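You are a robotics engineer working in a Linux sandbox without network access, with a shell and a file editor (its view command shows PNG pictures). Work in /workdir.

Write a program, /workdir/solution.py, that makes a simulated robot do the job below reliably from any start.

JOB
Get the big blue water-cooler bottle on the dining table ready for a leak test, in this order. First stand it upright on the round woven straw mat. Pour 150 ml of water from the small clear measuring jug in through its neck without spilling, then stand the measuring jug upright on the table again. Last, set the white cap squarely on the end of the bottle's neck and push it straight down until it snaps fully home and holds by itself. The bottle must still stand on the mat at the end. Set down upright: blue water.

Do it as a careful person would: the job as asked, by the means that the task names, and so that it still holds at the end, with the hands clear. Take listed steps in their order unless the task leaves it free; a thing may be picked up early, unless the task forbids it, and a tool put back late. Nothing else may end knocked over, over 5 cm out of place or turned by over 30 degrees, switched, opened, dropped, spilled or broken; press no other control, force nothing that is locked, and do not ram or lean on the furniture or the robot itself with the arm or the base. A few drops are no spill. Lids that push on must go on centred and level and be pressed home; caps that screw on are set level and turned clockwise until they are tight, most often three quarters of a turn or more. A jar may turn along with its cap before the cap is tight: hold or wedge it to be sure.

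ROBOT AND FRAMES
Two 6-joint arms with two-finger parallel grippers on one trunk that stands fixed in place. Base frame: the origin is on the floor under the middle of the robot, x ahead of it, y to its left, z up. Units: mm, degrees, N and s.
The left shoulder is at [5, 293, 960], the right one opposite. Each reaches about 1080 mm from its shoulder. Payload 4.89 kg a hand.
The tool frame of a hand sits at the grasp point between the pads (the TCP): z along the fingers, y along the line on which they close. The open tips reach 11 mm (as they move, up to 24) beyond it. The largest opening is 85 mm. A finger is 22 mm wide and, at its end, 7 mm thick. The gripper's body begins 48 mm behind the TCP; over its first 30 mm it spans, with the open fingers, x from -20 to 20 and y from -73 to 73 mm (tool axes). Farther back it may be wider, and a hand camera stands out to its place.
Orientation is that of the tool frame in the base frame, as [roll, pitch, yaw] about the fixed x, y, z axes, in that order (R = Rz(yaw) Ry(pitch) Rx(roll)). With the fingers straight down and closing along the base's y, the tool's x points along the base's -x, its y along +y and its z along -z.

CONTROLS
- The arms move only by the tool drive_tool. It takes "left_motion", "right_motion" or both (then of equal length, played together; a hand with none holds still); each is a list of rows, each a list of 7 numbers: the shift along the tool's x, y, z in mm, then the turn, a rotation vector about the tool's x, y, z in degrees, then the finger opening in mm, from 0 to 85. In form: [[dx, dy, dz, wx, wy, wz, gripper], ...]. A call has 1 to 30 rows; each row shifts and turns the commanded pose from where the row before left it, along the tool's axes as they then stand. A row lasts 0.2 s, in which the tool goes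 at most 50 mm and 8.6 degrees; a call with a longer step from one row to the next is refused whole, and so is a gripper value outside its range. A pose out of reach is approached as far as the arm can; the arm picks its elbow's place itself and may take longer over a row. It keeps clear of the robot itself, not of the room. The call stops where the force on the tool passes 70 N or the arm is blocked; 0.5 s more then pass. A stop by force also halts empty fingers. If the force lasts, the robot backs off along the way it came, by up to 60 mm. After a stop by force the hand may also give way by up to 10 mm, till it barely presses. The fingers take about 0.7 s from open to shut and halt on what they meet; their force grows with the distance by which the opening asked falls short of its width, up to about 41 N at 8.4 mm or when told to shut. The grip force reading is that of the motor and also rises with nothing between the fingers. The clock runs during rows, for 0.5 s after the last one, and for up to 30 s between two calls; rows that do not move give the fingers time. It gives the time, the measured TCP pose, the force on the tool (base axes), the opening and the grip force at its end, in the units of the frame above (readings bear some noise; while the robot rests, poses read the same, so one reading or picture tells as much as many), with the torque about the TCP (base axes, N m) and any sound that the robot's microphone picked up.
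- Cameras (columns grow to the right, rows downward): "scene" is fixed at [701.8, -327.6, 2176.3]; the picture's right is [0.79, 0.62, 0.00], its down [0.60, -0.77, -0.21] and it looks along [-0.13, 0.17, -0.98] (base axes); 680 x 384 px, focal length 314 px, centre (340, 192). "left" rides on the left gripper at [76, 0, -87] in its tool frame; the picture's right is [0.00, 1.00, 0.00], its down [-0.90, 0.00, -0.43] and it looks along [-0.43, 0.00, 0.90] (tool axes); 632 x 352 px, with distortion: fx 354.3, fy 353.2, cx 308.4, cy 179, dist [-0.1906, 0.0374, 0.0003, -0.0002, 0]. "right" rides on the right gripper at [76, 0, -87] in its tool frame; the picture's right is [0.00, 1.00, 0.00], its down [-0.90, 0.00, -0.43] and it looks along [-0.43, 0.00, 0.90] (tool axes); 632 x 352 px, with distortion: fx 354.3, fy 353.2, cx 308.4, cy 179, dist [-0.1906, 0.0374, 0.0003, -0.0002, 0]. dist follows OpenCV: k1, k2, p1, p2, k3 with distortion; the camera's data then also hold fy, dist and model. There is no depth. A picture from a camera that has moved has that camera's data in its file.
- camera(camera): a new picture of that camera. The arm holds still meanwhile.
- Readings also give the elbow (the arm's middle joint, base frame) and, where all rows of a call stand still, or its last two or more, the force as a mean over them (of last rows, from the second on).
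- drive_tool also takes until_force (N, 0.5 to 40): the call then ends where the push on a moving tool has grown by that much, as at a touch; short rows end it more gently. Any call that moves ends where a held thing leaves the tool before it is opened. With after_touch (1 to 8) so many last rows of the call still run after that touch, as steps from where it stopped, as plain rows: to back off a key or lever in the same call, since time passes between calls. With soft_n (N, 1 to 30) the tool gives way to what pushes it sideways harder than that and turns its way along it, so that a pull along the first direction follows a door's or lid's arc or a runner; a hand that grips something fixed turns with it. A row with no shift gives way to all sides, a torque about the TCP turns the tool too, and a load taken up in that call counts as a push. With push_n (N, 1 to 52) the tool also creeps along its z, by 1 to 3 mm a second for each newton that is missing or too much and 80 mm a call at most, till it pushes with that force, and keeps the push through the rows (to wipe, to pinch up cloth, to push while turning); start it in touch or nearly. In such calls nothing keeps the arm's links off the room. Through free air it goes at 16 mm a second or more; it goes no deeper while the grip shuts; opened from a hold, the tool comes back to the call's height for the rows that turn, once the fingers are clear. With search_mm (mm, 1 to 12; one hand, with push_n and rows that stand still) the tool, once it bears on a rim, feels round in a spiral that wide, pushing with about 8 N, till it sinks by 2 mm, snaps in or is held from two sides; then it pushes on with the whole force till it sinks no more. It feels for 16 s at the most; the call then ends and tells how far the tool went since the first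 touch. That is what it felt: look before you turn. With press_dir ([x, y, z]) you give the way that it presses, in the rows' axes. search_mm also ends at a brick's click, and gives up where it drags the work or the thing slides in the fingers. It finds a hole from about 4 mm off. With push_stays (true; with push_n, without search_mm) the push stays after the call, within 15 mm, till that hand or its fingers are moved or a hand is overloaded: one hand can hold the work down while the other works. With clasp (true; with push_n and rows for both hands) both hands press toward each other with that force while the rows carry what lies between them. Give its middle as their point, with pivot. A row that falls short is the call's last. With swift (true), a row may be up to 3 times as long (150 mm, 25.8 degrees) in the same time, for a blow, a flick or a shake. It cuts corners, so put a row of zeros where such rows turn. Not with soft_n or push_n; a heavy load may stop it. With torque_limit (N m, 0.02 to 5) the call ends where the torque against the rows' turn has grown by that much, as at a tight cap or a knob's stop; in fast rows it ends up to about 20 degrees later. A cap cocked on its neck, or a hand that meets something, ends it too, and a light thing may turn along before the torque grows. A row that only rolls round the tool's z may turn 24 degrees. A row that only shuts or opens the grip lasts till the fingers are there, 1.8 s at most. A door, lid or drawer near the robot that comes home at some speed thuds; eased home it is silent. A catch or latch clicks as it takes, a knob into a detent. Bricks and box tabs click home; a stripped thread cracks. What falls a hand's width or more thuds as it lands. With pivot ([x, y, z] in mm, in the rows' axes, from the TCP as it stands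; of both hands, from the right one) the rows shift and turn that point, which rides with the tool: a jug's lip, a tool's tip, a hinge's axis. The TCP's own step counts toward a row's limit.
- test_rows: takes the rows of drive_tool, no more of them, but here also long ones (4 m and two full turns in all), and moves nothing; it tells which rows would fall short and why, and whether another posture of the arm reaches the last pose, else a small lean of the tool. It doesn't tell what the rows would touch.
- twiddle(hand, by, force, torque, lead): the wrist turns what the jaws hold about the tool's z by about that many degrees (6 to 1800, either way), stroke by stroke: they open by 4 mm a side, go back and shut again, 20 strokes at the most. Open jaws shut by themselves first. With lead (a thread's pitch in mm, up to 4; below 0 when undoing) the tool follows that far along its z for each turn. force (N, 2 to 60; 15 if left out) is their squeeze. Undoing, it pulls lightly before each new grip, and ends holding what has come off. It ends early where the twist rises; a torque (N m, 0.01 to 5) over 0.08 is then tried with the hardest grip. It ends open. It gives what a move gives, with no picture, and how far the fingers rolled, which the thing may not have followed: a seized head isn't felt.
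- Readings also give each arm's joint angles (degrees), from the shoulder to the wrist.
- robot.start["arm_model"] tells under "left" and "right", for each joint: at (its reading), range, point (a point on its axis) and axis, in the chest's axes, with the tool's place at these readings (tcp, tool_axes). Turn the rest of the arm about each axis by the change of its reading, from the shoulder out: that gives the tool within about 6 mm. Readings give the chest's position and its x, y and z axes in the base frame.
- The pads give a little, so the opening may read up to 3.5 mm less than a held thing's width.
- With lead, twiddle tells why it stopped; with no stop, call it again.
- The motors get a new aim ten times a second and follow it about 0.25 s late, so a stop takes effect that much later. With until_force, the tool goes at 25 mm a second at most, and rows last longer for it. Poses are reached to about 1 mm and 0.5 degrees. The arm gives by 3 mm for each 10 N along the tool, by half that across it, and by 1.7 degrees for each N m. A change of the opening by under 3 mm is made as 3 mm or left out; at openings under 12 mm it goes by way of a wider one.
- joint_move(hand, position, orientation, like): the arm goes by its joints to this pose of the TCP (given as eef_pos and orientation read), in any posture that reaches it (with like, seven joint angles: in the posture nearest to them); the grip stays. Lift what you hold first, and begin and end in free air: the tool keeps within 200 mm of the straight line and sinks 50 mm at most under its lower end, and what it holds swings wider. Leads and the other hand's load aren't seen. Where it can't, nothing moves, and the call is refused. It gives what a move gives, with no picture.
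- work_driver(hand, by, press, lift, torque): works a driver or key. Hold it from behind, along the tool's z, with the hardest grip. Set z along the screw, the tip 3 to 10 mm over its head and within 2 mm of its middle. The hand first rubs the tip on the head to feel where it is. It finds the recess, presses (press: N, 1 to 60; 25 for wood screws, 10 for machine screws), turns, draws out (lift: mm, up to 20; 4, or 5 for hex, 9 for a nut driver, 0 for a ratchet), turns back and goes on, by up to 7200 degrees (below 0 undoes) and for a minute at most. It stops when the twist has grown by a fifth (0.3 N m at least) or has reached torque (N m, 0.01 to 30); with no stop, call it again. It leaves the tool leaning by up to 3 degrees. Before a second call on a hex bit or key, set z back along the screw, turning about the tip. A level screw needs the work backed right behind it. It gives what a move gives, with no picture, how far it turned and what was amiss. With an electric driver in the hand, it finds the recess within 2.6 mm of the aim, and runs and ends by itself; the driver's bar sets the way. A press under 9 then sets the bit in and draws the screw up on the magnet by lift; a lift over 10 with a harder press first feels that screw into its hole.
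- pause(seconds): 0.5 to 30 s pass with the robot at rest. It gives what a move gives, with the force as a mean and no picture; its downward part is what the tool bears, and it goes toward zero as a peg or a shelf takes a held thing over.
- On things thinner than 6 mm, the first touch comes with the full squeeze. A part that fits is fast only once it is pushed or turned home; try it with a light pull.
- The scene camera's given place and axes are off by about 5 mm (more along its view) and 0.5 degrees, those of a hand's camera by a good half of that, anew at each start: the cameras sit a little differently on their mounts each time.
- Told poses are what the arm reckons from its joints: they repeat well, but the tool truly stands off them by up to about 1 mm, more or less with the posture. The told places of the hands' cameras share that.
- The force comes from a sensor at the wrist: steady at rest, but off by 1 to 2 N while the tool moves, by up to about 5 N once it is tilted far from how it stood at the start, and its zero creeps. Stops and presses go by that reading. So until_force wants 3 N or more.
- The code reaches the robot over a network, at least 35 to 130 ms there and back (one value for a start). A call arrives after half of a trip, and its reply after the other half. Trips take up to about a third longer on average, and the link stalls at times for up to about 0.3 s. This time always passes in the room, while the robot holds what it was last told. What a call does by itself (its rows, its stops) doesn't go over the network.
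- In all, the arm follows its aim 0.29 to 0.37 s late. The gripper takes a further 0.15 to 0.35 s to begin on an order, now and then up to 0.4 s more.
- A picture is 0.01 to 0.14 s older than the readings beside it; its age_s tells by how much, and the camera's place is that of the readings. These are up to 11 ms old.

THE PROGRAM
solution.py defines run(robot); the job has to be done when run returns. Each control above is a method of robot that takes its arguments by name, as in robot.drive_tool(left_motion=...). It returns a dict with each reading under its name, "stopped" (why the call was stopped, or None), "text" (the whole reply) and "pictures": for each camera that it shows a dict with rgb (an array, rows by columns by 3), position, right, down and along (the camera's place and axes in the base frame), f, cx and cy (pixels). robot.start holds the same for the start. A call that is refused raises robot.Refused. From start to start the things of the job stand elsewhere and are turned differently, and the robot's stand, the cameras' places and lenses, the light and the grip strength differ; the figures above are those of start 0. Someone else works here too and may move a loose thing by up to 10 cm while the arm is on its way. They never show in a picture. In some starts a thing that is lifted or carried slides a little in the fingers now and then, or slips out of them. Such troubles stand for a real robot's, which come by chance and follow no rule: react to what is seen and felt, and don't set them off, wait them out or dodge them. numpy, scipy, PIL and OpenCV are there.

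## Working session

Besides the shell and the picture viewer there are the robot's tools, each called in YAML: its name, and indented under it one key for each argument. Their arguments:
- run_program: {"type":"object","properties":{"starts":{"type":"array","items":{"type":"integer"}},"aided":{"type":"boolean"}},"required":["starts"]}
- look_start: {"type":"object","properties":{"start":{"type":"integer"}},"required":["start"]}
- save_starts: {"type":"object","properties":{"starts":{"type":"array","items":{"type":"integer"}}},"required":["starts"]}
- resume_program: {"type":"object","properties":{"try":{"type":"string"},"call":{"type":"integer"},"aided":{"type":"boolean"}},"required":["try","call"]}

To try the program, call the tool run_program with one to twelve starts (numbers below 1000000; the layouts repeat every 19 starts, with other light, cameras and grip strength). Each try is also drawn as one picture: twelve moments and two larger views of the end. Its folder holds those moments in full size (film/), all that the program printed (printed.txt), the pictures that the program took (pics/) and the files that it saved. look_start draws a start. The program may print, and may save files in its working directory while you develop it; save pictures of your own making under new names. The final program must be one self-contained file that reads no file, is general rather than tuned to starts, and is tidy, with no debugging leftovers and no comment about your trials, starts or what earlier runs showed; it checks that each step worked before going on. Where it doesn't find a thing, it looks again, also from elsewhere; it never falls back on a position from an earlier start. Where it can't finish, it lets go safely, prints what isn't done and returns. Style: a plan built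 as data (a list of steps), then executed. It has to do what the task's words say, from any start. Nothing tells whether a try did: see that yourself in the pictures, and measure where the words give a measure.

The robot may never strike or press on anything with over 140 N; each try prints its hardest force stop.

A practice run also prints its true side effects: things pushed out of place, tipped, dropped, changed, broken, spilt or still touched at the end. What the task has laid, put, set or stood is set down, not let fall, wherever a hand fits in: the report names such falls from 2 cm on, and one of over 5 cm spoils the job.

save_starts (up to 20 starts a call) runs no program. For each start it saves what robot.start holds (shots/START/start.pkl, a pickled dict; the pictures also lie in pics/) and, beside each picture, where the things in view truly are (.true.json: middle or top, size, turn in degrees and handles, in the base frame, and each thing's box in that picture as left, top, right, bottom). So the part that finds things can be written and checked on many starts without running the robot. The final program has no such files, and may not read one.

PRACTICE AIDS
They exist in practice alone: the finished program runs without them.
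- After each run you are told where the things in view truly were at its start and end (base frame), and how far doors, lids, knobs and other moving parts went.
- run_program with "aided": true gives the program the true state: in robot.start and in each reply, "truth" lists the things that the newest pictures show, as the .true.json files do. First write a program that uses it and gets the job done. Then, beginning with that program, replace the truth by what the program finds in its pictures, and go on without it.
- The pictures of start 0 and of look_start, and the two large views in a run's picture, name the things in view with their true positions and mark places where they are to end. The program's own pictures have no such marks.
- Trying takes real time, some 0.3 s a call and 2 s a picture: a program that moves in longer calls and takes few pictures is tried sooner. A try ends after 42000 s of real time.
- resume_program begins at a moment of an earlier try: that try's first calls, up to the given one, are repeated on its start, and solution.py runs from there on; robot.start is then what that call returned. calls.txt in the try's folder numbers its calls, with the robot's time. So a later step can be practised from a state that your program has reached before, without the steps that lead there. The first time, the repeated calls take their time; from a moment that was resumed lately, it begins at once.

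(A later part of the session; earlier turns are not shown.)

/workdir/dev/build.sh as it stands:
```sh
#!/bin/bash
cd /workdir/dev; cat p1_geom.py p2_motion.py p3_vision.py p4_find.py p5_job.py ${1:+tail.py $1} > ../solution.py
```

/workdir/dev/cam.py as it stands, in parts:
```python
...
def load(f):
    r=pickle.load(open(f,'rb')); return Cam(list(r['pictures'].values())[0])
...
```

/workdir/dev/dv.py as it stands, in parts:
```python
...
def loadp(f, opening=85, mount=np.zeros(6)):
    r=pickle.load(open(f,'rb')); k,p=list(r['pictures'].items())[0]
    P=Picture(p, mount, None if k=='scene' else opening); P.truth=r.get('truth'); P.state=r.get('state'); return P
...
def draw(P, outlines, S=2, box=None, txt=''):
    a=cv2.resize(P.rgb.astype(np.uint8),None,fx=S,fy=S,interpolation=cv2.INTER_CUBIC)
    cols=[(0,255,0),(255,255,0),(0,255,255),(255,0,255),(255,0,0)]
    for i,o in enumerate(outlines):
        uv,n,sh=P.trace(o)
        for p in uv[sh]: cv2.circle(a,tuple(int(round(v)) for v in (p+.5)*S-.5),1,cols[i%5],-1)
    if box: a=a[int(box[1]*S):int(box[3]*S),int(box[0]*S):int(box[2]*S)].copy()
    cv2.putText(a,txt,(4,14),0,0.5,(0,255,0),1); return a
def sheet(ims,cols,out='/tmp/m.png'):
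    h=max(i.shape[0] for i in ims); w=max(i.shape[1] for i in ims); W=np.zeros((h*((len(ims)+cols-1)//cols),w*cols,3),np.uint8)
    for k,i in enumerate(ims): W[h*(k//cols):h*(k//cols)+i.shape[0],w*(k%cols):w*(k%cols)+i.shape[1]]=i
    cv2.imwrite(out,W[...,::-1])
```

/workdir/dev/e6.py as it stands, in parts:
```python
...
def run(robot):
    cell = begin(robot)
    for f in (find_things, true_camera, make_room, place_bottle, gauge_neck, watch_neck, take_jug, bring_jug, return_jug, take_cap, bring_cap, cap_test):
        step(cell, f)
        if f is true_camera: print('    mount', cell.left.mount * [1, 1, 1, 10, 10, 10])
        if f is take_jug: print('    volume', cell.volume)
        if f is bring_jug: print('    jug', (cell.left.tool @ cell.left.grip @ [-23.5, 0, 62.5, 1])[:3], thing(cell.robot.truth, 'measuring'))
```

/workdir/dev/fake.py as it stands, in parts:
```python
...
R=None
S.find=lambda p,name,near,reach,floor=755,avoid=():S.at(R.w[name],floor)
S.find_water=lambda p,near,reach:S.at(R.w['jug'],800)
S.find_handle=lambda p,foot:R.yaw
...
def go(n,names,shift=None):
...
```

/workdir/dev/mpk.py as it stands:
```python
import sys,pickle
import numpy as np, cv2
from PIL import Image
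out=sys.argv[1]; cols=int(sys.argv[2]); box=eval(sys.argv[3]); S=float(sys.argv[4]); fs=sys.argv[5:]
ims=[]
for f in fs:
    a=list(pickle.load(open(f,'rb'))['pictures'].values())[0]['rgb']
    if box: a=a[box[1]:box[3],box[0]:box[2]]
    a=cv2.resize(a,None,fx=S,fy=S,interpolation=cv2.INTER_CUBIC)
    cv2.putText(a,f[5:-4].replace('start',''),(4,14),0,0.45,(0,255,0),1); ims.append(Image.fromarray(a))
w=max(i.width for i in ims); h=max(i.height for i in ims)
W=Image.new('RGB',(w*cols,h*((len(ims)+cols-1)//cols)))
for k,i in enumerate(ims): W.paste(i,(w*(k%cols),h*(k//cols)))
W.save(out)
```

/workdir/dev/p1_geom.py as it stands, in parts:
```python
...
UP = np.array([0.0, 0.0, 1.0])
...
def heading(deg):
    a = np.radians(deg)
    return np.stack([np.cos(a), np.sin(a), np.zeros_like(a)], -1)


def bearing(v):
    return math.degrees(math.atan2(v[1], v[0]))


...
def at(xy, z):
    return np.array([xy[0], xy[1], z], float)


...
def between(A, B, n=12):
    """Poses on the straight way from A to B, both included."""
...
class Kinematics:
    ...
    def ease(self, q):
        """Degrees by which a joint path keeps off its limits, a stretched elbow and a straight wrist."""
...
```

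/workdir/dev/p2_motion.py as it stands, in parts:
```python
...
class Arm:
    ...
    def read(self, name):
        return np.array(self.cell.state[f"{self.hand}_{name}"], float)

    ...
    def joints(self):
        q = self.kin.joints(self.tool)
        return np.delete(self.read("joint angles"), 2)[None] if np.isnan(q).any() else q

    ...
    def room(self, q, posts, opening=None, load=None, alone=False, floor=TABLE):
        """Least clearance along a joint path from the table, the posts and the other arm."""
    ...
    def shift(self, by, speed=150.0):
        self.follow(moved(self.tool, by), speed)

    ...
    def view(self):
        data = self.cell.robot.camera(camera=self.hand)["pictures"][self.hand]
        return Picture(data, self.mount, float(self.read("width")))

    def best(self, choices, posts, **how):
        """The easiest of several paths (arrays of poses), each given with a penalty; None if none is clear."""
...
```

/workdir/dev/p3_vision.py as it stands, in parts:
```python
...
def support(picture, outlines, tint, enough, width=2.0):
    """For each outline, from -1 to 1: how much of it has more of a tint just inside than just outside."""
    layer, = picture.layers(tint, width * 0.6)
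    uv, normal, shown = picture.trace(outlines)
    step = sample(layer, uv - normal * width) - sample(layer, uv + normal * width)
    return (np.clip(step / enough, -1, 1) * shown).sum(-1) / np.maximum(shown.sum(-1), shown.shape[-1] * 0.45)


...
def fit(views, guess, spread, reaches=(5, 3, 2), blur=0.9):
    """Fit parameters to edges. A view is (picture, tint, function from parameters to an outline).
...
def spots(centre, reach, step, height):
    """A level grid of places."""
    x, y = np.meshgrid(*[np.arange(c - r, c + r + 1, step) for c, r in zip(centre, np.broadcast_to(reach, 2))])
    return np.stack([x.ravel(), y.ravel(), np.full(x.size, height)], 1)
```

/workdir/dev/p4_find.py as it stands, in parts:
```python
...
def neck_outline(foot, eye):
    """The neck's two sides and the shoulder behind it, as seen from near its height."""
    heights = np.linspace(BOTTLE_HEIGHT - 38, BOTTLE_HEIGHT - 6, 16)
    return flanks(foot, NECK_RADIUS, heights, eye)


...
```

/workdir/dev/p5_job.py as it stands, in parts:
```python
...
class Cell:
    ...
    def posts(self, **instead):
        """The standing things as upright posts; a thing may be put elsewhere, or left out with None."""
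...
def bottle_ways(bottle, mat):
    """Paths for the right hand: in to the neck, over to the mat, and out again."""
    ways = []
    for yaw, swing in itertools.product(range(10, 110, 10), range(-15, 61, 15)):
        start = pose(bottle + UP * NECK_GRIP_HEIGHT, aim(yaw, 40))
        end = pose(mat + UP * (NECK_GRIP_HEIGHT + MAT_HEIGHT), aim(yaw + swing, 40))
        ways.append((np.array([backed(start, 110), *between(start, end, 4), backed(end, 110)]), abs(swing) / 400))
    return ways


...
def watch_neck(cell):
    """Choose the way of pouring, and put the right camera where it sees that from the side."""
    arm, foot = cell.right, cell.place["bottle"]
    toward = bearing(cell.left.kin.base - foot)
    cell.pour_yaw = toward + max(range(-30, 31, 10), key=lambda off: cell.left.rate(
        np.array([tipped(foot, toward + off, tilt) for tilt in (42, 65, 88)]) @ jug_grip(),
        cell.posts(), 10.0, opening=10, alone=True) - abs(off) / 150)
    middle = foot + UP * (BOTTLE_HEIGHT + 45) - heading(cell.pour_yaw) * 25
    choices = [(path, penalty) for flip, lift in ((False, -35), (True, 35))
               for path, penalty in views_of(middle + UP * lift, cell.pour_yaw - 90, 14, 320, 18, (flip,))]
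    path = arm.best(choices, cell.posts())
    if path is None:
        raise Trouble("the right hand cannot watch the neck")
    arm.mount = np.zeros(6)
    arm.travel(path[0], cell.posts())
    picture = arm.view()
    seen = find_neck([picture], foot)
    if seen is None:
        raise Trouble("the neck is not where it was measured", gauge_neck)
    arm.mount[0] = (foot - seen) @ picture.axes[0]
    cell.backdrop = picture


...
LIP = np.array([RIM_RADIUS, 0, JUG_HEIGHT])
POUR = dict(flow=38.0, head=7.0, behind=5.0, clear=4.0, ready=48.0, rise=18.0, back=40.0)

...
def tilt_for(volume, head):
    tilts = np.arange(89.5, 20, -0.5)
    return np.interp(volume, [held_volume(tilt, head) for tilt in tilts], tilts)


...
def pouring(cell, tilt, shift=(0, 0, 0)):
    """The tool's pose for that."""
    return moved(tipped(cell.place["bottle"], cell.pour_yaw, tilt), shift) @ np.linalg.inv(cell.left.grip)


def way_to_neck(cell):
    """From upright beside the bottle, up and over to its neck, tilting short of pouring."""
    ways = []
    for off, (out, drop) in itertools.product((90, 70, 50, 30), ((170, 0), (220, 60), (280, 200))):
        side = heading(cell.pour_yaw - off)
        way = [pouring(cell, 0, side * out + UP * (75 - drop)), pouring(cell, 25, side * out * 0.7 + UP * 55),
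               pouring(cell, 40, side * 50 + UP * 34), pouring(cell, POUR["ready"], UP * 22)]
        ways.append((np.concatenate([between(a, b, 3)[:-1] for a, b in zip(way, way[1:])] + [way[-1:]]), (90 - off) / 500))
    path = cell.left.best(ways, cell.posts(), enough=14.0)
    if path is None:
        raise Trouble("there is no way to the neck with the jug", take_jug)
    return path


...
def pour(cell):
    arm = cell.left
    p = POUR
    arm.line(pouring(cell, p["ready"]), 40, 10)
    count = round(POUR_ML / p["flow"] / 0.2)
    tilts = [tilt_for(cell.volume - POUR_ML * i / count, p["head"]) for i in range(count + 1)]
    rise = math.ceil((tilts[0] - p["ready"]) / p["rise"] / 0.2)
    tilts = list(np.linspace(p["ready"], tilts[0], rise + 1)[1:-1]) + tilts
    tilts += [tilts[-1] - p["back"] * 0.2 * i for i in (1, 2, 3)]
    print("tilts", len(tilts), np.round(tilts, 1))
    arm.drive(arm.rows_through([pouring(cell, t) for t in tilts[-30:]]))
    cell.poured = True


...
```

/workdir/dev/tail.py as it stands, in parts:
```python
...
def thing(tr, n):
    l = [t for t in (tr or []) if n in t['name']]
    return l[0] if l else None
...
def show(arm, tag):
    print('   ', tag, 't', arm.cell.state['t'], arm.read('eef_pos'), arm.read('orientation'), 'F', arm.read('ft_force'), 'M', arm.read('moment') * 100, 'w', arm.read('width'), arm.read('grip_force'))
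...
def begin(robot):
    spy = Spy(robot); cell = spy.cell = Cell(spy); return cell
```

```bash
cd /workdir; cat > /tmp/t.py <<'E'
import sys; sys.path.insert(0,'/workdir/dev')
import fake; from fake import *
np.set_printoptions(precision=0,suppress=True,linewidth=200)
go(6,"find_things true_camera make_room place_bottle gauge_neck watch_neck take_jug".split())
c=fake.R.cell; print(c.pour_yaw, S.bearing(c.left.kin.base-c.place['bottle']))
for tilt in (0,25,35,42,48,60,85):
    for off,out,up in ((90,0,25),(90,120,50),(50,120,50),(90,200,40),(50,200,40),(20,200,40),(50,260,-60),(50,280,-125),(30,300,-125),(60,300,-220)):
        T=S.pouring(c,tilt,S.heading(c.pour_yaw-off)*out+S.UP*up); q=c.left.kin.joints(T); e=c.left.kin.ease(q)
        print(f'{e:4.0f}/{c.left.room(q,c.posts()) if e>0 else 0:3.0f}',end=' ')
    print(' tilt',tilt)
E
python3 /tmp/t.py
```

```text
 6 0 20 33 65 75 81 98 | room (31, 'take_jug:left') ease (22, 'true_camera') pics 14 cpu 0 {} [849. 252.]
151.58661821902697 151.58661821902697
  -1/  0   -1/  0   -1/  0   -1/  0   -1/  0   -1/  0    5/ 44   29/ 64   54/ 50   32/ 89  tilt 0
  -1/  0   -1/  0   -1/  0   -1/  0    4/ 50   33/ 35   43/ 29   56/ 46   66/ 36   58/ 80  tilt 25
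  -1/  0   -1/  0    6/ 17   -1/  0   26/ 62   45/ 30   54/ 30   60/ 41   61/ 31   59/ 77  tilt 35
  -1/  0   -1/  0   23/ 22   -1/  0   37/ 71   53/ 26   57/ 34   56/ 39   57/ 26   55/ 76  tilt 42
  17/ 16   -3/  0   34/ 26   -1/  0   46/ 76   60/ 25   54/ 36   52/ 38   53/ 23   51/ 75  tilt 48
  38/ 17   29/ 84   50/ 36   26/135   53/ 79   57/ 28   47/ 45   46/ 36   46/ 19   44/ 75  tilt 60
  60/ 19   54/ 84   53/ 61   47/142   44/ 96   50/ 55   37/ 74   34/ 46   33/ 33   33/ 75  tilt 85
```

```bash
cd /workdir; python3 - <<'E'
s=open('dev/p5_job.py').read()
a=s.index('    ways = []\n    for off, (out, drop)'); b=s.index('    path = cell.left.best(ways')
s=s[:a]+'''    ready, ways = ready_tilt(cell), []

    def beside(share, off, out, up):
        return pouring(cell, ready * share, heading(cell.pour_yaw - off) * out + UP * up)

    for start, off in itertools.product(((90, 190, 70), (70, 230, 0), (45, 290, -130), (35, 310, -210)), (90, 60, 38)):
        way = [beside(0, *start), beside(0.7, off, 170, 40), beside(1, max(off, 70), 85, 24), beside(1, 0, 0, 22)]
        ways.append((np.concatenate([between(a, b, 3)[:-1] for a, b in zip(way, way[1:])] + [way[-1:]]), (90 - off) / 500))
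'''+s[b:]
s=s.replace('''def way_to_neck(cell):''','''def ready_tilt(cell):
    """A tilt safely short of that at which the water starts to run."""
    return tilt_for(cell.volume, 0) - 9


def way_to_neck(cell):''')
s=s.replace('p["ready"]','ready').replace("    p = POUR\n","    p, ready = POUR, ready_tilt(cell)\n").replace("ready=48.0, ","")
s=s.replace("for tilt in (42, 65, 88)","for tilt in (50, 65, 88)")
open('dev/p5_job.py','w').write(s)
s=open('dev/fake.py').read()
s=s.replace("S.at(R.w['jug'],800)","S.at(R.w['jug'],755+float(os.environ.get('LV',45)))")
open('dev/fake.py','w').write(s)
E
dev/build.sh e6.py; for lv in 38 58; do LV=$lv python3 dev/fake.py "[0,2,3,6,11,16,18]" "find_things true_camera make_room place_bottle gauge_neck watch_neck take_jug bring_jug pour return_jug take_cap bring_cap" | grep  "room\|tilts"|cut -c1-230; done
```

```text
tilts 28 [61.2 64.1 67.  69.9 72.8 73.4 74.1 74.8 75.5 76.2 76.9 77.6 78.3 79.1 79.9 80.6 81.4 82.3 83.1 84.  84.9 85.8 86.8 87.8 89.  81.  73.  65. ]
 0 0 20 27 59 76 82 100 111 120 138 149 154 | room (-4, 'return_jug:left') ease (22, 'true_camera') pics 18 cpu 1 {} [850. 201.]
tilts 28 [61.2 64.1 67.  69.9 72.8 73.4 74.1 74.8 75.5 76.2 76.9 77.6 78.3 79.1 79.9 80.6 81.4 82.3 83.1 84.  84.9 85.8 86.8 87.8 89.  81.  73.  65. ]
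 2 0 20 27 57 70 76 94 105 113 131 142 147 | room (-4, 'return_jug:left') ease (14, 'place_bottle') pics 18 cpu 1 {} [849. 252.]
tilts 28 [61.2 64.1 67.  69.9 72.8 73.4 74.1 74.8 75.5 76.2 76.9 77.6 78.3 79.1 79.9 80.6 81.4 82.3 83.1 84.  84.9 85.8 86.8 87.8 89.  81.  73.  65. ]
 3 0 19 57 89 107 113 140 151 160 178 195 200 | room (-4, 'return_jug:left') ease (20, 'place_bottle') pics 20 cpu 1 {} [820. 410.]
tilts 28 [61.2 64.1 67.  69.9 72.8 73.4 74.1 74.8 75.5 76.2 76.9 77.6 78.3 79.1 79.9 80.6 81.4 82.3 83.1 84.  84.9 85.8 86.8 87.8 89.  81.  73.  65. ]
 6 0 20 33 65 75 81 98 113 121 141 152 157 | room (-4, 'return_jug:left') ease (22, 'true_camera') pics 18 cpu 1 {} [849. 252.]
tilts 28 [61.2 64.1 67.  69.9 72.8 73.4 74.1 74.8 75.5 76.2 76.9 77.6 78.3 79.1 79.9 80.6 81.4 82.3 83.1 84.  84.9 85.8 86.8 87.8 89.  81.  73.  65. ]
11 0 19 27 59 75 81 98 114 122 142 153 158 | room (-4, 'return_jug:left') ease (17, 'true_camera') pics 18 cpu 1 {} [900. 199.]
tilts 28 [61.2 64.1 67.  69.9 72.8 73.4 74.1 74.8 75.5 76.2 76.9 77.6 78.3 79.1 79.9 80.6 81.4 82.3 83.1 84.  84.9 85.8 86.8 87.8 89.  81.  73.  65. ]
16 0 19 56 89 103 109 128 138 146 163 176 181 | room (-4, 'return_jug:left') ease (19, 'place_bottle') pics 20 cpu 1 {} [721. 470.]
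tilts 28 [61.2 64.1 67.  69.9 72.8 73.4 74.1 74.8 75.5 76.2 76.9 77.6 78.3 79.1 79.9 80.6 81.4 82.3 83.1 84.  84.9 85.8 86.8 87.8 89.  81.  73.  65. ]
18 0 19 56 90 104 110 135 144 152 169 181 186 | room (-4, 'return_jug:left') ease (20, 'place_bottle') pics 20 cpu 1 {} [870. 322.]
tilts 28 [52.6 55.5 58.4 61.3 64.2 64.8 65.4 66.  66.6 67.2 67.8 68.4 69.  69.6 70.2 70.9 71.5 72.2 72.8 73.5 74.1 74.8 75.5 76.2 76.9 68.9 60.9 52.9]
 0 0 20 27 59 76 82 100 111 119 137 149 154 | room (-2, 'return_jug:left') ease (22, 'true_camera') pics 18 cpu 1 {} [850. 201.]
tilts 28 [52.6 55.5 58.4 61.3 64.2 64.8 65.4 66.  66.6 67.2 67.8 68.4 69.  69.6 70.2 70.9 71.5 72.2 72.8 73.5 74.1 74.8 75.5 76.2 76.9 68.9 60.9 52.9]
 2 0 20 27 57 70 76 94 105 113 130 142 147 | room (-2, 'return_jug:left') ease (14, 'place_bottle') pics 18 cpu 1 {} [849. 252.]
tilts 28 [52.6 55.5 58.4 61.3 64.2 64.8 65.4 66.  66.6 67.2 67.8 68.4 69.  69.6 70.2 70.9 71.5 72.2 72.8 73.5 74.1 74.8 75.5 76.2 76.9 68.9 60.9 52.9]
 3 0 19 57 89 107 113 140 151 160 178 195 200 | room (-2, 'return_jug:left') ease (20, 'place_bottle') pics 20 cpu 1 {} [820. 410.]
tilts 28 [52.6 55.5 58.4 61.3 64.2 64.8 65.4 66.  66.6 67.2 67.8 68.4 69.  69.6 70.2 70.9 71.5 72.2 72.8 73.5 74.1 74.8 75.5 76.2 76.9 68.9 60.9 52.9]
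 6 0 20 33 65 75 81 98 113 121 140 151 156 | room (-2, 'return_jug:left') ease (10, 'bring_jug') pics 18 cpu 1 {} [849. 252.]
tilts 28 [52.6 55.5 58.4 61.3 64.2 64.8 65.4 66.  66.6 67.2 67.8 68.4 69.  69.6 70.2 70.9 71.5 72.2 72.8 73.5 74.1 74.8 75.5 76.2 76.9 68.9 60.9 52.9]
11 0 19 27 59 75 81 98 113 122 142 153 158 | room (-2, 'return_jug:left') ease (17, 'true_camera') pics 18 cpu 1 {} [900. 199.]
tilts 28 [52.6 55.5 58.4 61.3 64.2 64.8 65.4 66.  66.6 67.2 67.8 68.4 69.  69.6 70.2 70.9 71.5 72.2 72.8 73.5 74.1 74.8 75.5 76.2 76.9 68.9 60.9 52.9]
16 0 19 56 89 103 109 128 137 145 162 175 180 | room (-2, 'return_jug:left') ease (19, 'place_bottle') pics 20 cpu 1 {} [721. 470.]
tilts 28 [52.6 55.5 58.4 61.3 64.2 64.8 65.4 66.  66.6 67.2 67.8 68.4 69.  69.6 70.2 70.9 71.5 72.2 72.8 73.5 74.1 74.8 75.5 76.2 76.9 68.9 60.9 52.9]
18 0 19 56 90 104 110 135 144 152 168 181 186 | room (-2, 'return_jug:left') ease (20, 'place_bottle') pics 20 cpu 1 {} [870. 322.]
```

run_program:
  starts: [0,3,6,18]
  aided: true

```text
start 0: the program crashed; ended at 107 s after 44 calls; force stops 0; side effects: none; picture: runs/008_start0/film.png
truly, at the start (base frame, mm): five-gallon water jug middle [666.0, -368.0, 994.0], turned -11.0 degrees; woven place mat middle [595.0, 107.0, 757.0], turned -166.0 degrees; measuring jug middle [739.0, 501.0, 818.0], turned 59.0 degrees; dining table top [650.0, 50.0, 755.0], turned 90.0 degrees
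truly, at the end (base frame, mm): five-gallon water jug middle [594.0, 102.0, 998.0], turned -11.0 degrees; woven place mat middle [595.0, 107.0, 757.0], turned -166.0 degrees; measuring jug middle [754.0, 517.0, 818.0], turned 53.0 degrees; dining table top [650.0, 50.0, 755.0], turned 90.0 degrees; water jug cap middle [850.0, 200.0, 771.0], turned 90.0 degrees; white napkin middle [1048.0, 350.0, 756.0], its own corners [[1191.0, 180.0, 757.0], [1216.0, 482.0, 756.0], [913.0, 512.0, 758.0], [893.0, 214.0, 755.0]], 100% lying open
find_things t 0.0 wall 2 {'bottle': [2.8, 5.2], 'mat': [-1.7, 12.6], 'jug': [-1.8, 20.1]}
true_camera t 20.6 wall 36 {'bottle': [2.8, 5.2], 'mat': [-1.7, 12.6], 'cap': [1.1, 1.1], 'jug': [-1.8, 20.1]}
    mount [-0.7 -0.5  0.8 -0.5  0.2  0.2]
make_room t 28.1 wall 49 {'bottle': [2.8, 5.2], 'mat': [2.2, -2.3], 'jug': [2.5, 3.3]}
       56.9 ["stopped in row 13 (right hand): the force on the tool changed by as much as was asked; the commanded pose now lies on the row's line, as far along as the tool got"]
       58.1 ["stopped in row 3 (right hand): the force on the tool changed by as much as was asked; the commanded pose now lies on the row's line, as far along as the tool got"]
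       59.3 ["stopped in row 3 (right hand): the force on the tool changed by as much as was asked; the commanded pose now lies on the row's line, as far along as the tool got"]
       60.5 ["stopped in row 3 (right hand): the force on the tool changed by as much as was asked; the commanded pose now lies on the row's line, as far along as the tool got"]
       61.7 ["stopped in row 3 (right hand): the force on the tool changed by as much as was asked; the commanded pose now lies on the row's line, as far along as the tool got"]
place_bottle t 65.8 wall 127 {'bottle': [-1.1, 0.8], 'mat': [2.3, -2.2], 'jug': [2.5, 3.3]}
gauge_neck t 82.8 wall 151 {'bottle': [0.4, 0.7], 'mat': [2.3, -2.2], 'jug': [2.5, 3.3]}
watch_neck t 88.4 wall 158 {'bottle': [0.4, 0.7], 'mat': [2.3, -2.2], 'jug': [2.5, 3.3]}
       107.0 ['stopped in row 8 (left hand): the held thing left the tool; the commanded pose is now the measured one']
Traceback (most recent call last):
  File "solution.py", line 1259, in run
    step(cell, f)
    ~~~~^^^^^^^^^
  File "solution.py", line 1231, in step
    f(cell)
    ~^^^^^^
  File "solution.py", line 1020, in take_jug
    arm.shift(UP * 130, 110)
    ~~~~~~~~~^^^^^^^^^^^^^^^
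  File "solution.py", line 300, in shift
    self.follow(moved(self.tool, by), speed)
    ~~~~~~~~~~~^^^^^^^^^^^^^^^^^^^^^^^^^^^^^
  File "solution.py", line 292, in follow
    raise Trouble(f"the {self.hand} arm was stopped: {stopped}")
<run_path>.Trouble: the left arm was stopped: stopped in row 8 (left hand): the held thing left the tool; the commanded pose is now the measured one

start 3: the program crashed; ended at 47 s after 19 calls; force stops 0; side effects: none; picture: runs/008_start3/film.png
truly, at the start (base frame, mm): five-gallon water jug middle [664.0, -179.0, 994.0], turned -104.0 degrees; woven place mat middle [641.0, 235.0, 757.0], turned 76.0 degrees; measuring jug middle [535.0, 507.0, 818.0], turned -118.0 degrees; dining table top [650.0, 50.0, 755.0], turned 90.0 degrees
truly, at the end (base frame, mm): five-gallon water jug middle [664.0, -179.0, 994.0], turned -104.0 degrees; woven place mat middle [641.0, 235.0, 757.0], turned 76.0 degrees; measuring jug middle [535.0, 507.0, 818.0], turned -118.0 degrees; dining table top [650.0, 50.0, 755.0], turned 90.0 degrees; water jug cap middle [851.0, 200.0, 771.0], turned 91.0 degrees; white napkin middle [1048.0, 350.0, 756.0], its own corners [[1191.0, 181.0, 757.0], [1216.0, 483.0, 756.0], [913.0, 513.0, 758.0], [893.0, 214.0, 755.0]], 100% lying open
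find_things t 0.0 wall 2 {'bottle': [-1.1, -2.9], 'mat': [-4.5, -3.6], 'jug': [-7.2, -4.0]}
true_camera t 20.5 wall 35 {'bottle': [-1.1, -2.9], 'mat': [-4.5, -3.6], 'cap': [1.0, -1.9], 'jug': [-7.2, -4.0]}
    mount [0.1 1.6 3.9 1.5 0.6 1.4]
Traceback (most recent call last):
  File "solution.py", line 1259, in run
    step(cell, f)
    ~~~~^^^^^^^^^
  File "solution.py", line 1231, in step
    f(cell)
    ~^^^^^^
  File "solution.py", line 853, in make_room
    take(cell)
    ~~~~^^^^^^
  File "solution.py", line 1155, in take_cap
    arm.grasp("cap", np.linalg.inv(arm.tool) @ pose(arm.tool[:3, 3] * [1, 1, 0] + UP * TABLE, turn(UP, bearing(arm.tool[:3, 2]))))
    ~~~~~~~~~^^^^^^^^^^^^^^^^^^^^^^^^^^^^^^^^^^^^^^^^^^^^^^^^^^^^^^^^^^^^^^^^^^^^^^^^^^^^^^^^^^^^^^^^^^^^^^^^^^^^^^^^^^^^^^^^^^^^^
  File "solution.py", line 368, in grasp
    raise Trouble(f"the fingers missed the {name}")
<run_path>.Trouble: the fingers missed the cap

start 6: the program crashed; ended at 116 s after 45 calls; force stops 0; side effects: measuring jug tipped; measuring jug is still touched; picture: runs/008_start6/film.png
truly, at the start (base frame, mm): five-gallon water jug middle [568.0, -312.0, 994.0], turned 95.0 degrees; woven place mat middle [766.0, 38.0, 757.0], turned -27.0 degrees; measuring jug middle [535.0, 363.0, 818.0], turned 128.0 degrees; dining table top [650.0, 100.0, 755.0], turned 90.0 degrees
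truly, at the end (base frame, mm): five-gallon water jug middle [764.0, 34.0, 998.0], turned 95.0 degrees; woven place mat middle [766.0, 38.0, 757.0], turned -27.0 degrees; measuring jug middle [850.0, -12.0, 1293.0], turned -29.0 degrees
find_things t 0.0 wall 3 {'bottle': [-1.5, 5.1], 'mat': [-5.7, 11.5], 'jug': [-10.4, 15.2]}
true_camera t 20.7 wall 37 {'bottle': [-1.5, 5.1], 'mat': [-5.7, 11.5], 'cap': [1.0, 0.7], 'jug': [-10.4, 15.2]}
    mount [ 0.6 -1.1 -6.7 -1.4 -0.2 -1.6]
make_room t 34.3 wall 58 {'bottle': [-1.5, 5.1], 'mat': [3.3, 0.7], 'cap': [1.0, 0.7], 'jug': [-1.6, 1.6]}
       62.3 ["stopped in row 11 (right hand): the force on the tool changed by as much as was asked; the commanded pose now lies on the row's line, as far along as the tool got"]
       63.6 ["stopped in row 4 (right hand): the force on the tool changed by as much as was asked; the commanded pose now lies on the row's line, as far along as the tool got"]
place_bottle t 67.7 wall 122 {'bottle': [-1.9, 5.5], 'mat': [2.9, 1.2], 'cap': [1.0, 0.7], 'jug': [-1.6, 1.6]}
gauge_neck t 77.9 wall 138 {'bottle': [2.3, 1.0], 'mat': [2.9, 1.2], 'jug': [-1.6, 1.6]}
watch_neck t 83.5 wall 146 {'bottle': [2.3, 1.0], 'mat': [2.9, 1.2], 'jug': [-1.6, 1.6]}
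take_jug t 101.5 wall 174 {'bottle': [2.3, 1.0], 'mat': [2.9, 1.2], 'cap': [1.0, 0.7]}
    volume 253.79480345206514
Traceback (most recent call last):
  File "solution.py", line 1259, in run
    step(cell, f)
    ~~~~^^^^^^^^^
  File "solution.py", line 1231, in step
    f(cell)
    ~^^^^^^
  File "solution.py", line 1111, in bring_jug
    raise Trouble("the neck is not where it was measured", gauge_neck)
<run_path>.Trouble: the neck is not where it was measured

start 18: the program crashed; ended at 47 s after 19 calls; force stops 0; side effects: none; picture: runs/008_start18/film.png
truly, at the start (base frame, mm): five-gallon water jug middle [640.0, -108.0, 994.0], turned 9.0 degrees; woven place mat middle [596.0, 287.0, 757.0], turned 13.0 degrees; measuring jug middle [568.0, 529.0, 818.0], turned -34.0 degrees; dining table top [700.0, 50.0, 755.0], turned 90.0 degrees
truly, at the end (base frame, mm): five-gallon water jug middle [640.0, -108.0, 994.0], turned 9.0 degrees; woven place mat middle [596.0, 287.0, 757.0], turned 13.0 degrees; measuring jug middle [568.0, 529.0, 818.0], turned -34.0 degrees; dining table top [700.0, 50.0, 755.0], turned 90.0 degrees; water jug cap middle [900.0, 199.0, 771.0], turned 90.0 degrees; white napkin middle [1098.0, 351.0, 756.0], its own corners [[1241.0, 181.0, 757.0], [1266.0, 483.0, 756.0], [963.0, 513.0, 758.0], [943.0, 214.0, 755.0]], 100% lying open
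find_things t 0.0 wall 2 {'bottle': [-0.3, -2.9], 'mat': [-7.3, -1.9], 'jug': [-8.2, -2.5]}
true_camera t 20.7 wall 35 {'bottle': [-0.3, -2.9], 'mat': [-7.3, -1.9], 'cap': [0.1, -1.5], 'jug': [-8.2, -2.5]}
    mount [-0.5  0.6 -1.2 -0.8  0.3 -1.4]
Traceback (most recent call last):
  File "solution.py", line 1259, in run
    step(cell, f)
    ~~~~^^^^^^^^^
  File "solution.py", line 1231, in step
    f(cell)
    ~^^^^^^
  File "solution.py", line 853, in make_room
    take(cell)
    ~~~~^^^^^^
  File "solution.py", line 1155, in take_cap
    arm.grasp("cap", np.linalg.inv(arm.tool) @ pose(arm.tool[:3, 3] * [1, 1, 0] + UP * TABLE, turn(UP, bearing(arm.tool[:3, 2]))))
    ~~~~~~~~~^^^^^^^^^^^^^^^^^^^^^^^^^^^^^^^^^^^^^^^^^^^^^^^^^^^^^^^^^^^^^^^^^^^^^^^^^^^^^^^^^^^^^^^^^^^^^^^^^^^^^^^^^^^^^^^^^^^^^
  File "solution.py", line 368, in grasp
    raise Trouble(f"the fingers missed the {name}")
<run_path>.Trouble: the fingers missed the cap
```

```bash
cd /workdir; ls runs/008_start0 runs/008_start3 runs/008_start6| tr '\n' ' '; tail -8 runs/008_start0/calls.txt; python3 dev/mpk.py /tmp/m.png 2 None 1 runs/008_start0/v0[6-9]*.pkl runs/008_start0/v1[0-9]*.pkl runs/008_start6/v15*.pkl
```

```text
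runs/008_start0: calls.txt film film.png pics printed.txt solution.py v01_scene_find_things.pkl v02_left_true_camera.pkl v03_left_true_camera.pkl v04_left_true_camera.pkl v05_left_make_room.pkl v06_left_make_room.pkl v07_left_place_bottle.pkl v08_right_place_bottle.pkl v09_left_place_bottle.pkl v10_left_gauge_neck.pkl v11_left_gauge_neck.pkl v12_right_watch_neck.pkl v13_left_take_jug.pkl v14_left_take_jug.pkl  runs/008_start3: calls.txt film film.png pics printed.txt solution.py v01_scene_find_things.pkl v02_left_true_camera.pkl v03_left_true_camera.pkl v04_left_true_camera.pkl v05_left_make_room.pkl v06_left_make_room.pkl v07_scene_make_room.pkl v08_left_make_room.pkl  runs/008_start6: calls.txt film film.png pics printed.txt solution.py v01_scene_find_things.pkl v02_left_true_camera.pkl v03_left_true_camera.pkl v04_left_true_camera.pkl v05_left_make_room.pkl v06_left_make_room.pkl v07_left_place_bottle.pkl v08_right_place_bottle.pkl v09_left_place_bottle.pkl v10_left_gauge_neck.pkl v11_left_gauge_neck.pkl v12_right_watch_neck.pkl v13_left_take_jug.pkl v14_left_take_jug.pkl v15_right_bring_jug.pkl 37 88.4 s camera
38 94.8 s drive_tool
39 94.8 s camera
40 99.7 s drive_tool
41 99.7 s camera
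42 103.6 s drive_tool
43 105.1 s drive_tool
44 107.0 s drive_tool
```

View /tmp/m.png

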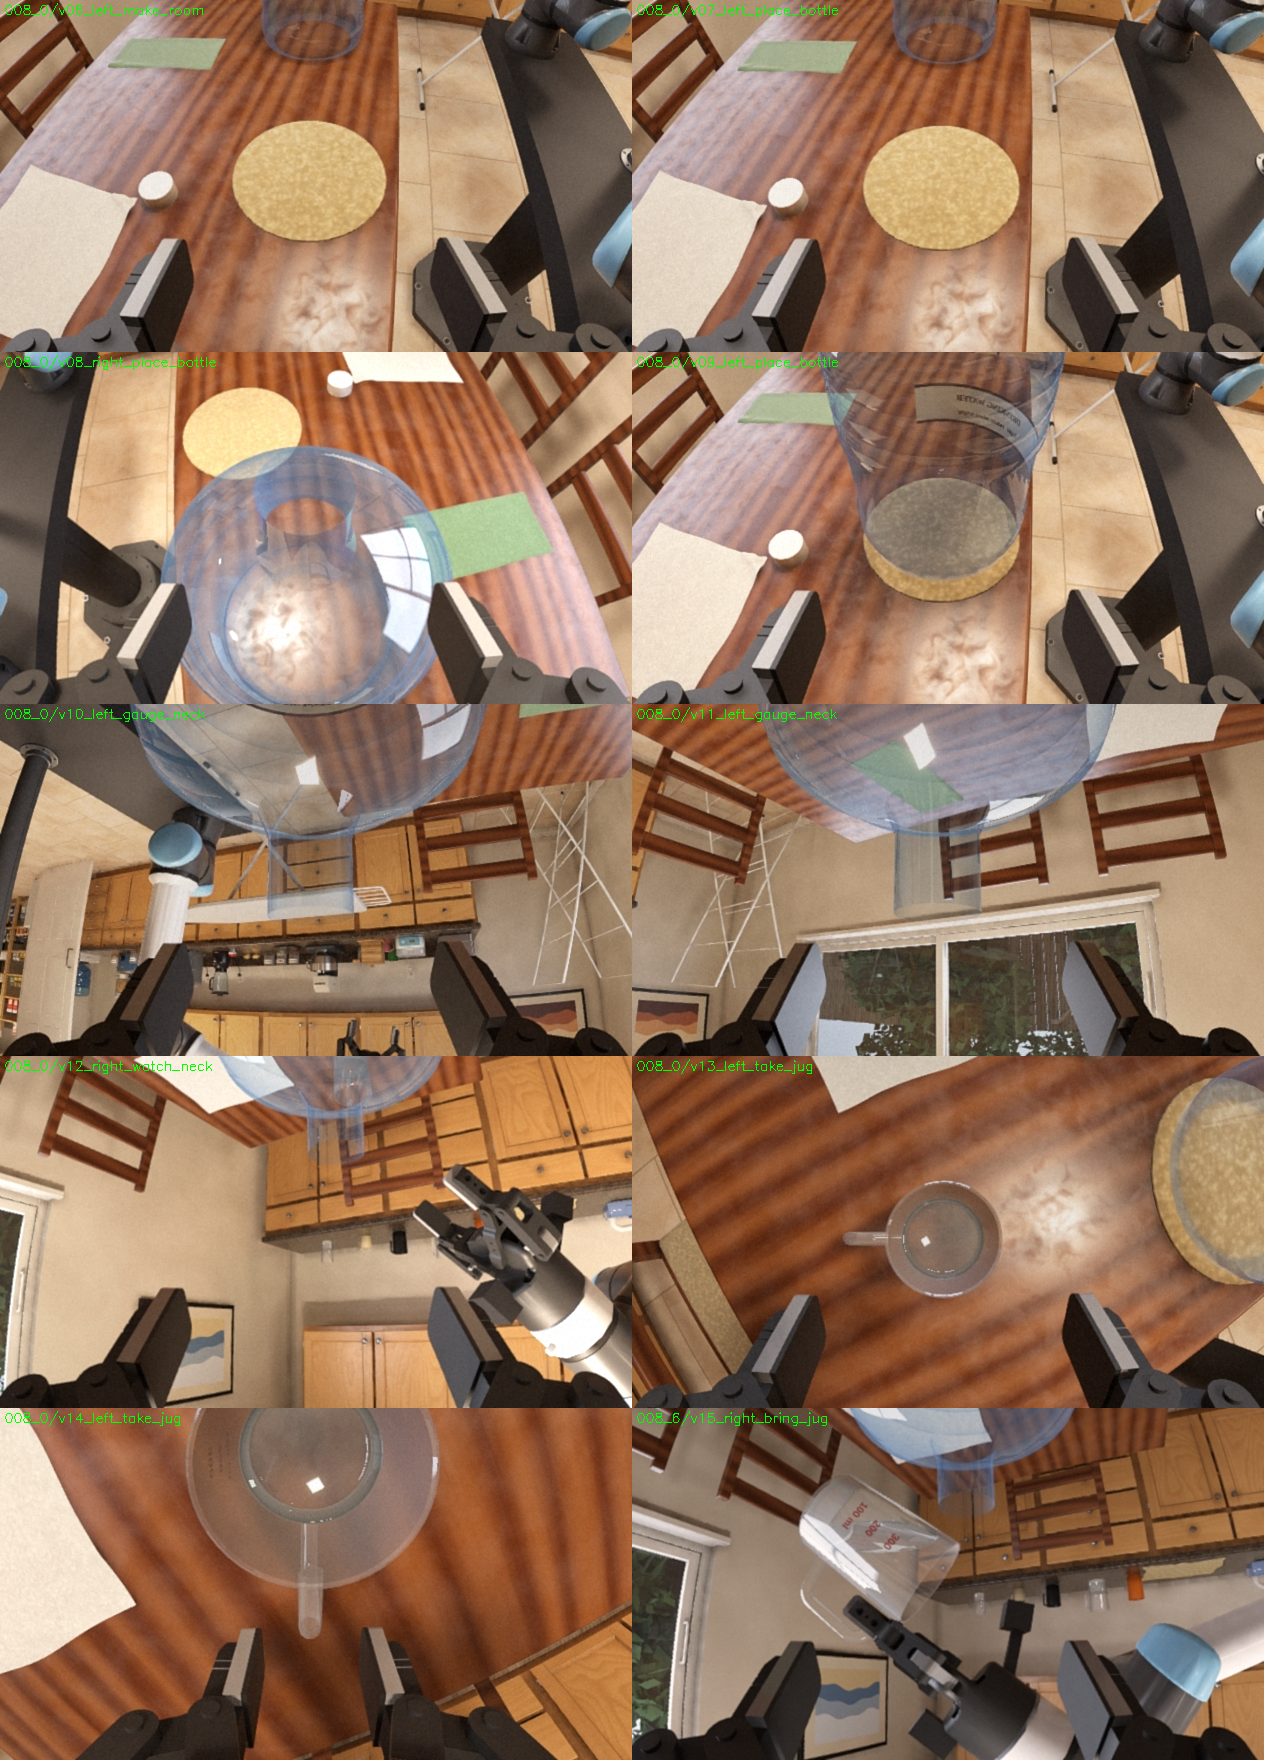

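View /workdir/runs/008_start0/film.png

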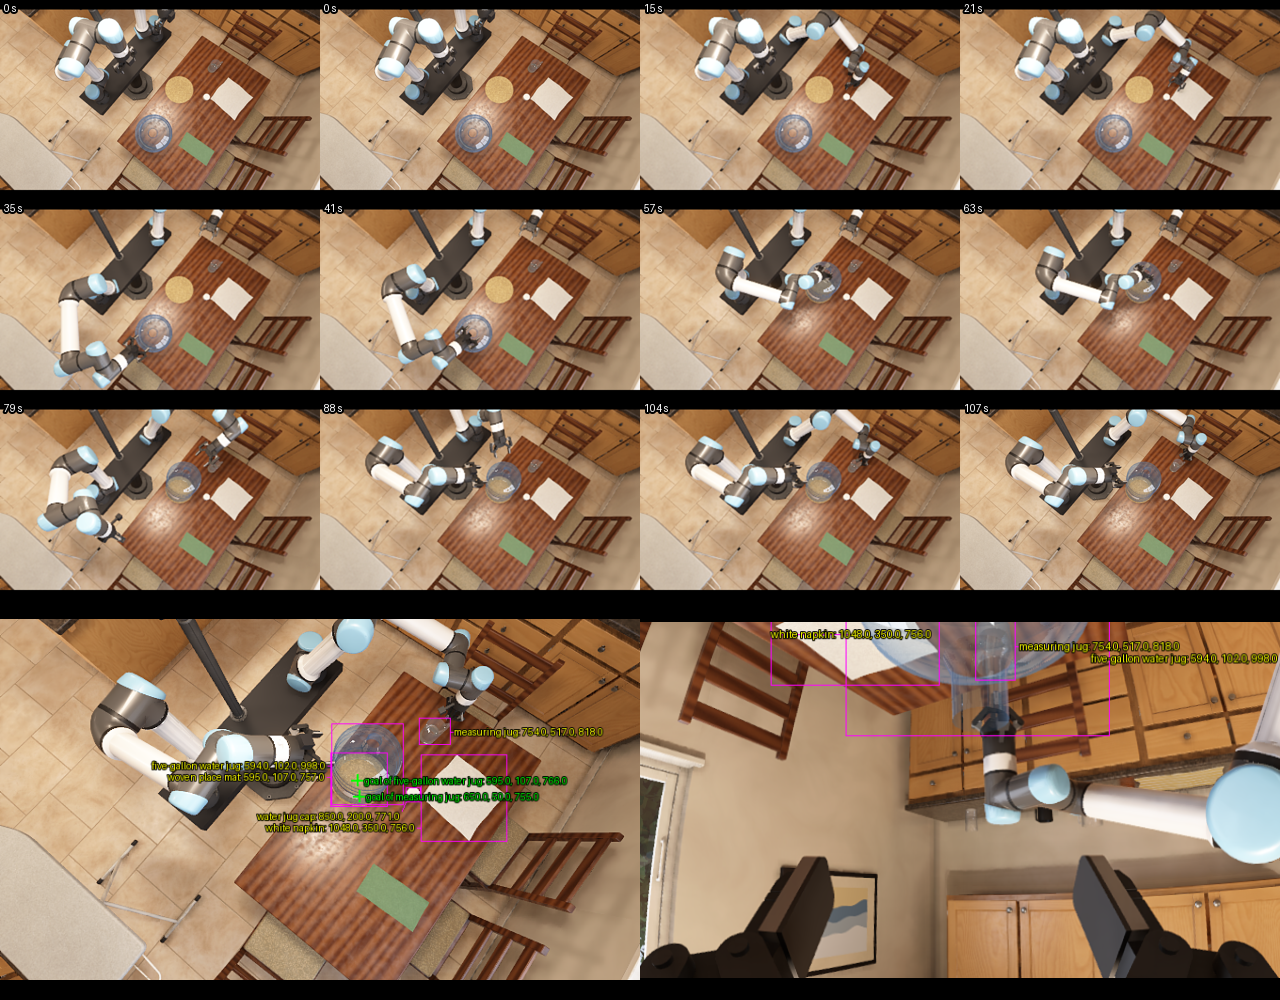

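```bash
cd /workdir; cat > dev/e7.py <<'E'
def run(robot):
    robot.start.setdefault('arm_model', pickle.loads(MODEL))
    cell = begin(robot); L = cell.left; L.opening = 0
    show(L, 'shut'); L.view()
    try:
        for d in (10, 10, 20, 40, 50):
            L.shift(UP * d, 60); show(L, f'up {d}'); L.view(); print(thing(cell.robot.truth, 'measuring'))
    except Trouble as e:
        print(e); show(L, 'lost'); L.view(); print(thing(cell.robot.truth, 'measuring'))
E
python3 - <<'E'
import pickle
r=pickle.load(open('/workdir/shots/0/start.pkl','rb'))
s=open('/workdir/dev/e7.py').read()
open('/workdir/dev/e7.py','w').write(s.replace("    robot.start.setdefault('arm_model', pickle.loads(MODEL))\n",""))
E
dev/build.sh e7.py
```

```text
(no output)
```

resume_program:
  try: "runs/008_start0"
  call: 43
  aided: true

```text
start 0: the program ran to its end; ended at 112 s after 9 calls; force stops 0; side effects: none; picture: runs/009_start0/film.png
truly, at the start (base frame, mm): five-gallon water jug middle [666.0, -368.0, 994.0], turned -11.0 degrees; woven place mat middle [595.0, 107.0, 757.0], turned -166.0 degrees; measuring jug middle [739.0, 501.0, 818.0], turned 59.0 degrees; dining table top [650.0, 50.0, 755.0], turned 90.0 degrees
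truly, at the end (base frame, mm): five-gallon water jug middle [594.0, 102.0, 998.0], turned -11.0 degrees; woven place mat middle [595.0, 107.0, 757.0], turned -166.0 degrees; measuring jug middle [744.0, 507.0, 818.0], turned 59.0 degrees; dining table top [650.0, 50.0, 755.0], turned 90.0 degrees; water jug cap middle [850.0, 200.0, 771.0], turned 90.0 degrees; white napkin middle [1048.0, 350.0, 756.0], its own corners [[1191.0, 180.0, 757.0], [1216.0, 482.0, 756.0], [913.0, 512.0, 758.0], [893.0, 214.0, 755.0]], 100% lying open
    shut t 105.1 [758.7 534.4 860.5] [ 180.     0.  -120.7] F [-0.6  0.3  1.1] M [ 6.  1. -6.] w 10.4 41.0
    up 10 t 107.0 [759.4 533.8 869.8] [-179.8    0.2 -120.6] F [-0.6 -0.3 -4.1] M [ 24. -19.  -4.] w 10.4 40.2
{'name': 'measuring jug', 'centre': [740.0, 501.0, 827.0], 'size': [133.0, 86.0, 125.0], 'yaw': 59.0, 'tilt': 0, 'foot_top_z': [764.0, 890.0], 'handles': [[770.0, 551.0, 837.0]]}
    up 10 t 108.9 [759.3 534.  880.2] [-179.8    0.2 -120.6] F [-0.4 -0.4 -5. ] M [ 26. -17.  -2.] w 10.4 40.5
{'name': 'measuring jug', 'centre': [740.0, 501.0, 837.0], 'size': [133.0, 86.0, 125.0], 'yaw': 59.0, 'tilt': 0, 'foot_top_z': [774.0, 900.0], 'handles': [[770.0, 551.0, 847.0]]}
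    up 20 t 111.0 [759.1 534.7 901.4] [-179.7    0.  -120.6] F [-0.2  0.7 -1. ] M [  4. -10.   0.] w 0.0 31.8
{'name': 'measuring jug', 'centre': [743.0, 506.0, 820.0], 'size': [133.0, 86.0, 125.0], 'yaw': 58.0, 'tilt': 2, 'foot_top_z': [755.0, 885.0], 'handles': [[774.0, 556.0, 832.0]]}
       112.2 ['stopped in row 4 (left hand): the held thing left the tool; the commanded pose is now the measured one']
the left arm was stopped: stopped in row 4 (left hand): the held thing left the tool; the commanded pose is now the measured one
    lost t 112.2 [759.1 534.5 910.7] [-179.7    0.  -120.6] F [-0.7 -0.5 -0.4] M [ 5. -9. -3.] w 0.0 32.3
{'name': 'measuring jug', 'centre': [744.0, 507.0, 818.0], 'size': [133.0, 86.0, 125.0], 'yaw': 59.0, 'tilt': 0, 'foot_top_z': [755.0, 880.0], 'handles': [[775.0, 557.0, 827.0]]}
```

```bash
cd /workdir; ls runs/009_start0/*.pkl; cat > /tmp/t.py <<'E'
exec(open('/workdir/dev/dv.py').read())
ims=[]
for f in ('runs/008_start6/v12_right_watch_neck.pkl','runs/008_start6/v15_right_bring_jug.pkl','runs/008_start0/v12_right_watch_neck.pkl'):
    r=pickle.load(open(f,'rb')); c=r['cell']; P=loadp(f,85,c['mount'][1]); B=c['place']['bottle']; print(c['mount'],B)
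    places=spots(B,14,1.0,B[2]); sc=support(P,neck_outline(places,P.eye),'blue',0.25); b=np.argmax(sc-np.linalg.norm(places-B,axis=1)/280)
    xy,sh=fit([(P,'blue',lambda xy:neck_outline(at(xy,B[2]),P.eye))],places[b,:2],3.0,(3,2)); print(sc[b],places[b]-B,xy-B[:2],sh,(at(xy,B[2])-B)@P.axes[0])
    ims.append(draw(P,[neck_outline(at(xy,B[2]),P.eye)],2.2,(170,0,450,220)))
ims.append(draw(loadp(sorted(glob.glob('runs/009_start0/*.pkl'))[-1]),[],1.4,(100,0,540,345)))
sheet(ims,2)
E
python3 /tmp/t.py
```

```text
runs/009_start0/v01_left_.pkl
runs/009_start0/v02_left_.pkl
runs/009_start0/v03_left_.pkl
runs/009_start0/v04_left_.pkl
runs/009_start0/v05_left_.pkl
[array([ 0.65, -1.1 , -6.73, -0.14, -0.02, -0.16]), array([0., 0., 0., 0., 0., 0.])] [766.26  35.   759.  ]
1.0 [0. 0. 0.] [-5.1  -8.64] 1.0 0.35037481701209416
[array([ 0.65, -1.1 , -6.73, -0.14, -0.02, -0.16]), array([-0.35,  0.  ,  0.  ,  0.  ,  0.  ,  0.  ])] [766.26  35.   759.  ]
1.0 [0. 0. 0.] [-4.43 -8.82] 1.0 -0.32212542802006117
[array([-0.66, -0.45,  0.84, -0.05,  0.02,  0.02]), array([0., 0., 0., 0., 0., 0.])] [594.37 102.71 759.  ]
1.0 [0. 0. 0.] [-2.59 -5.68] 1.0 -0.7097255061053005
```

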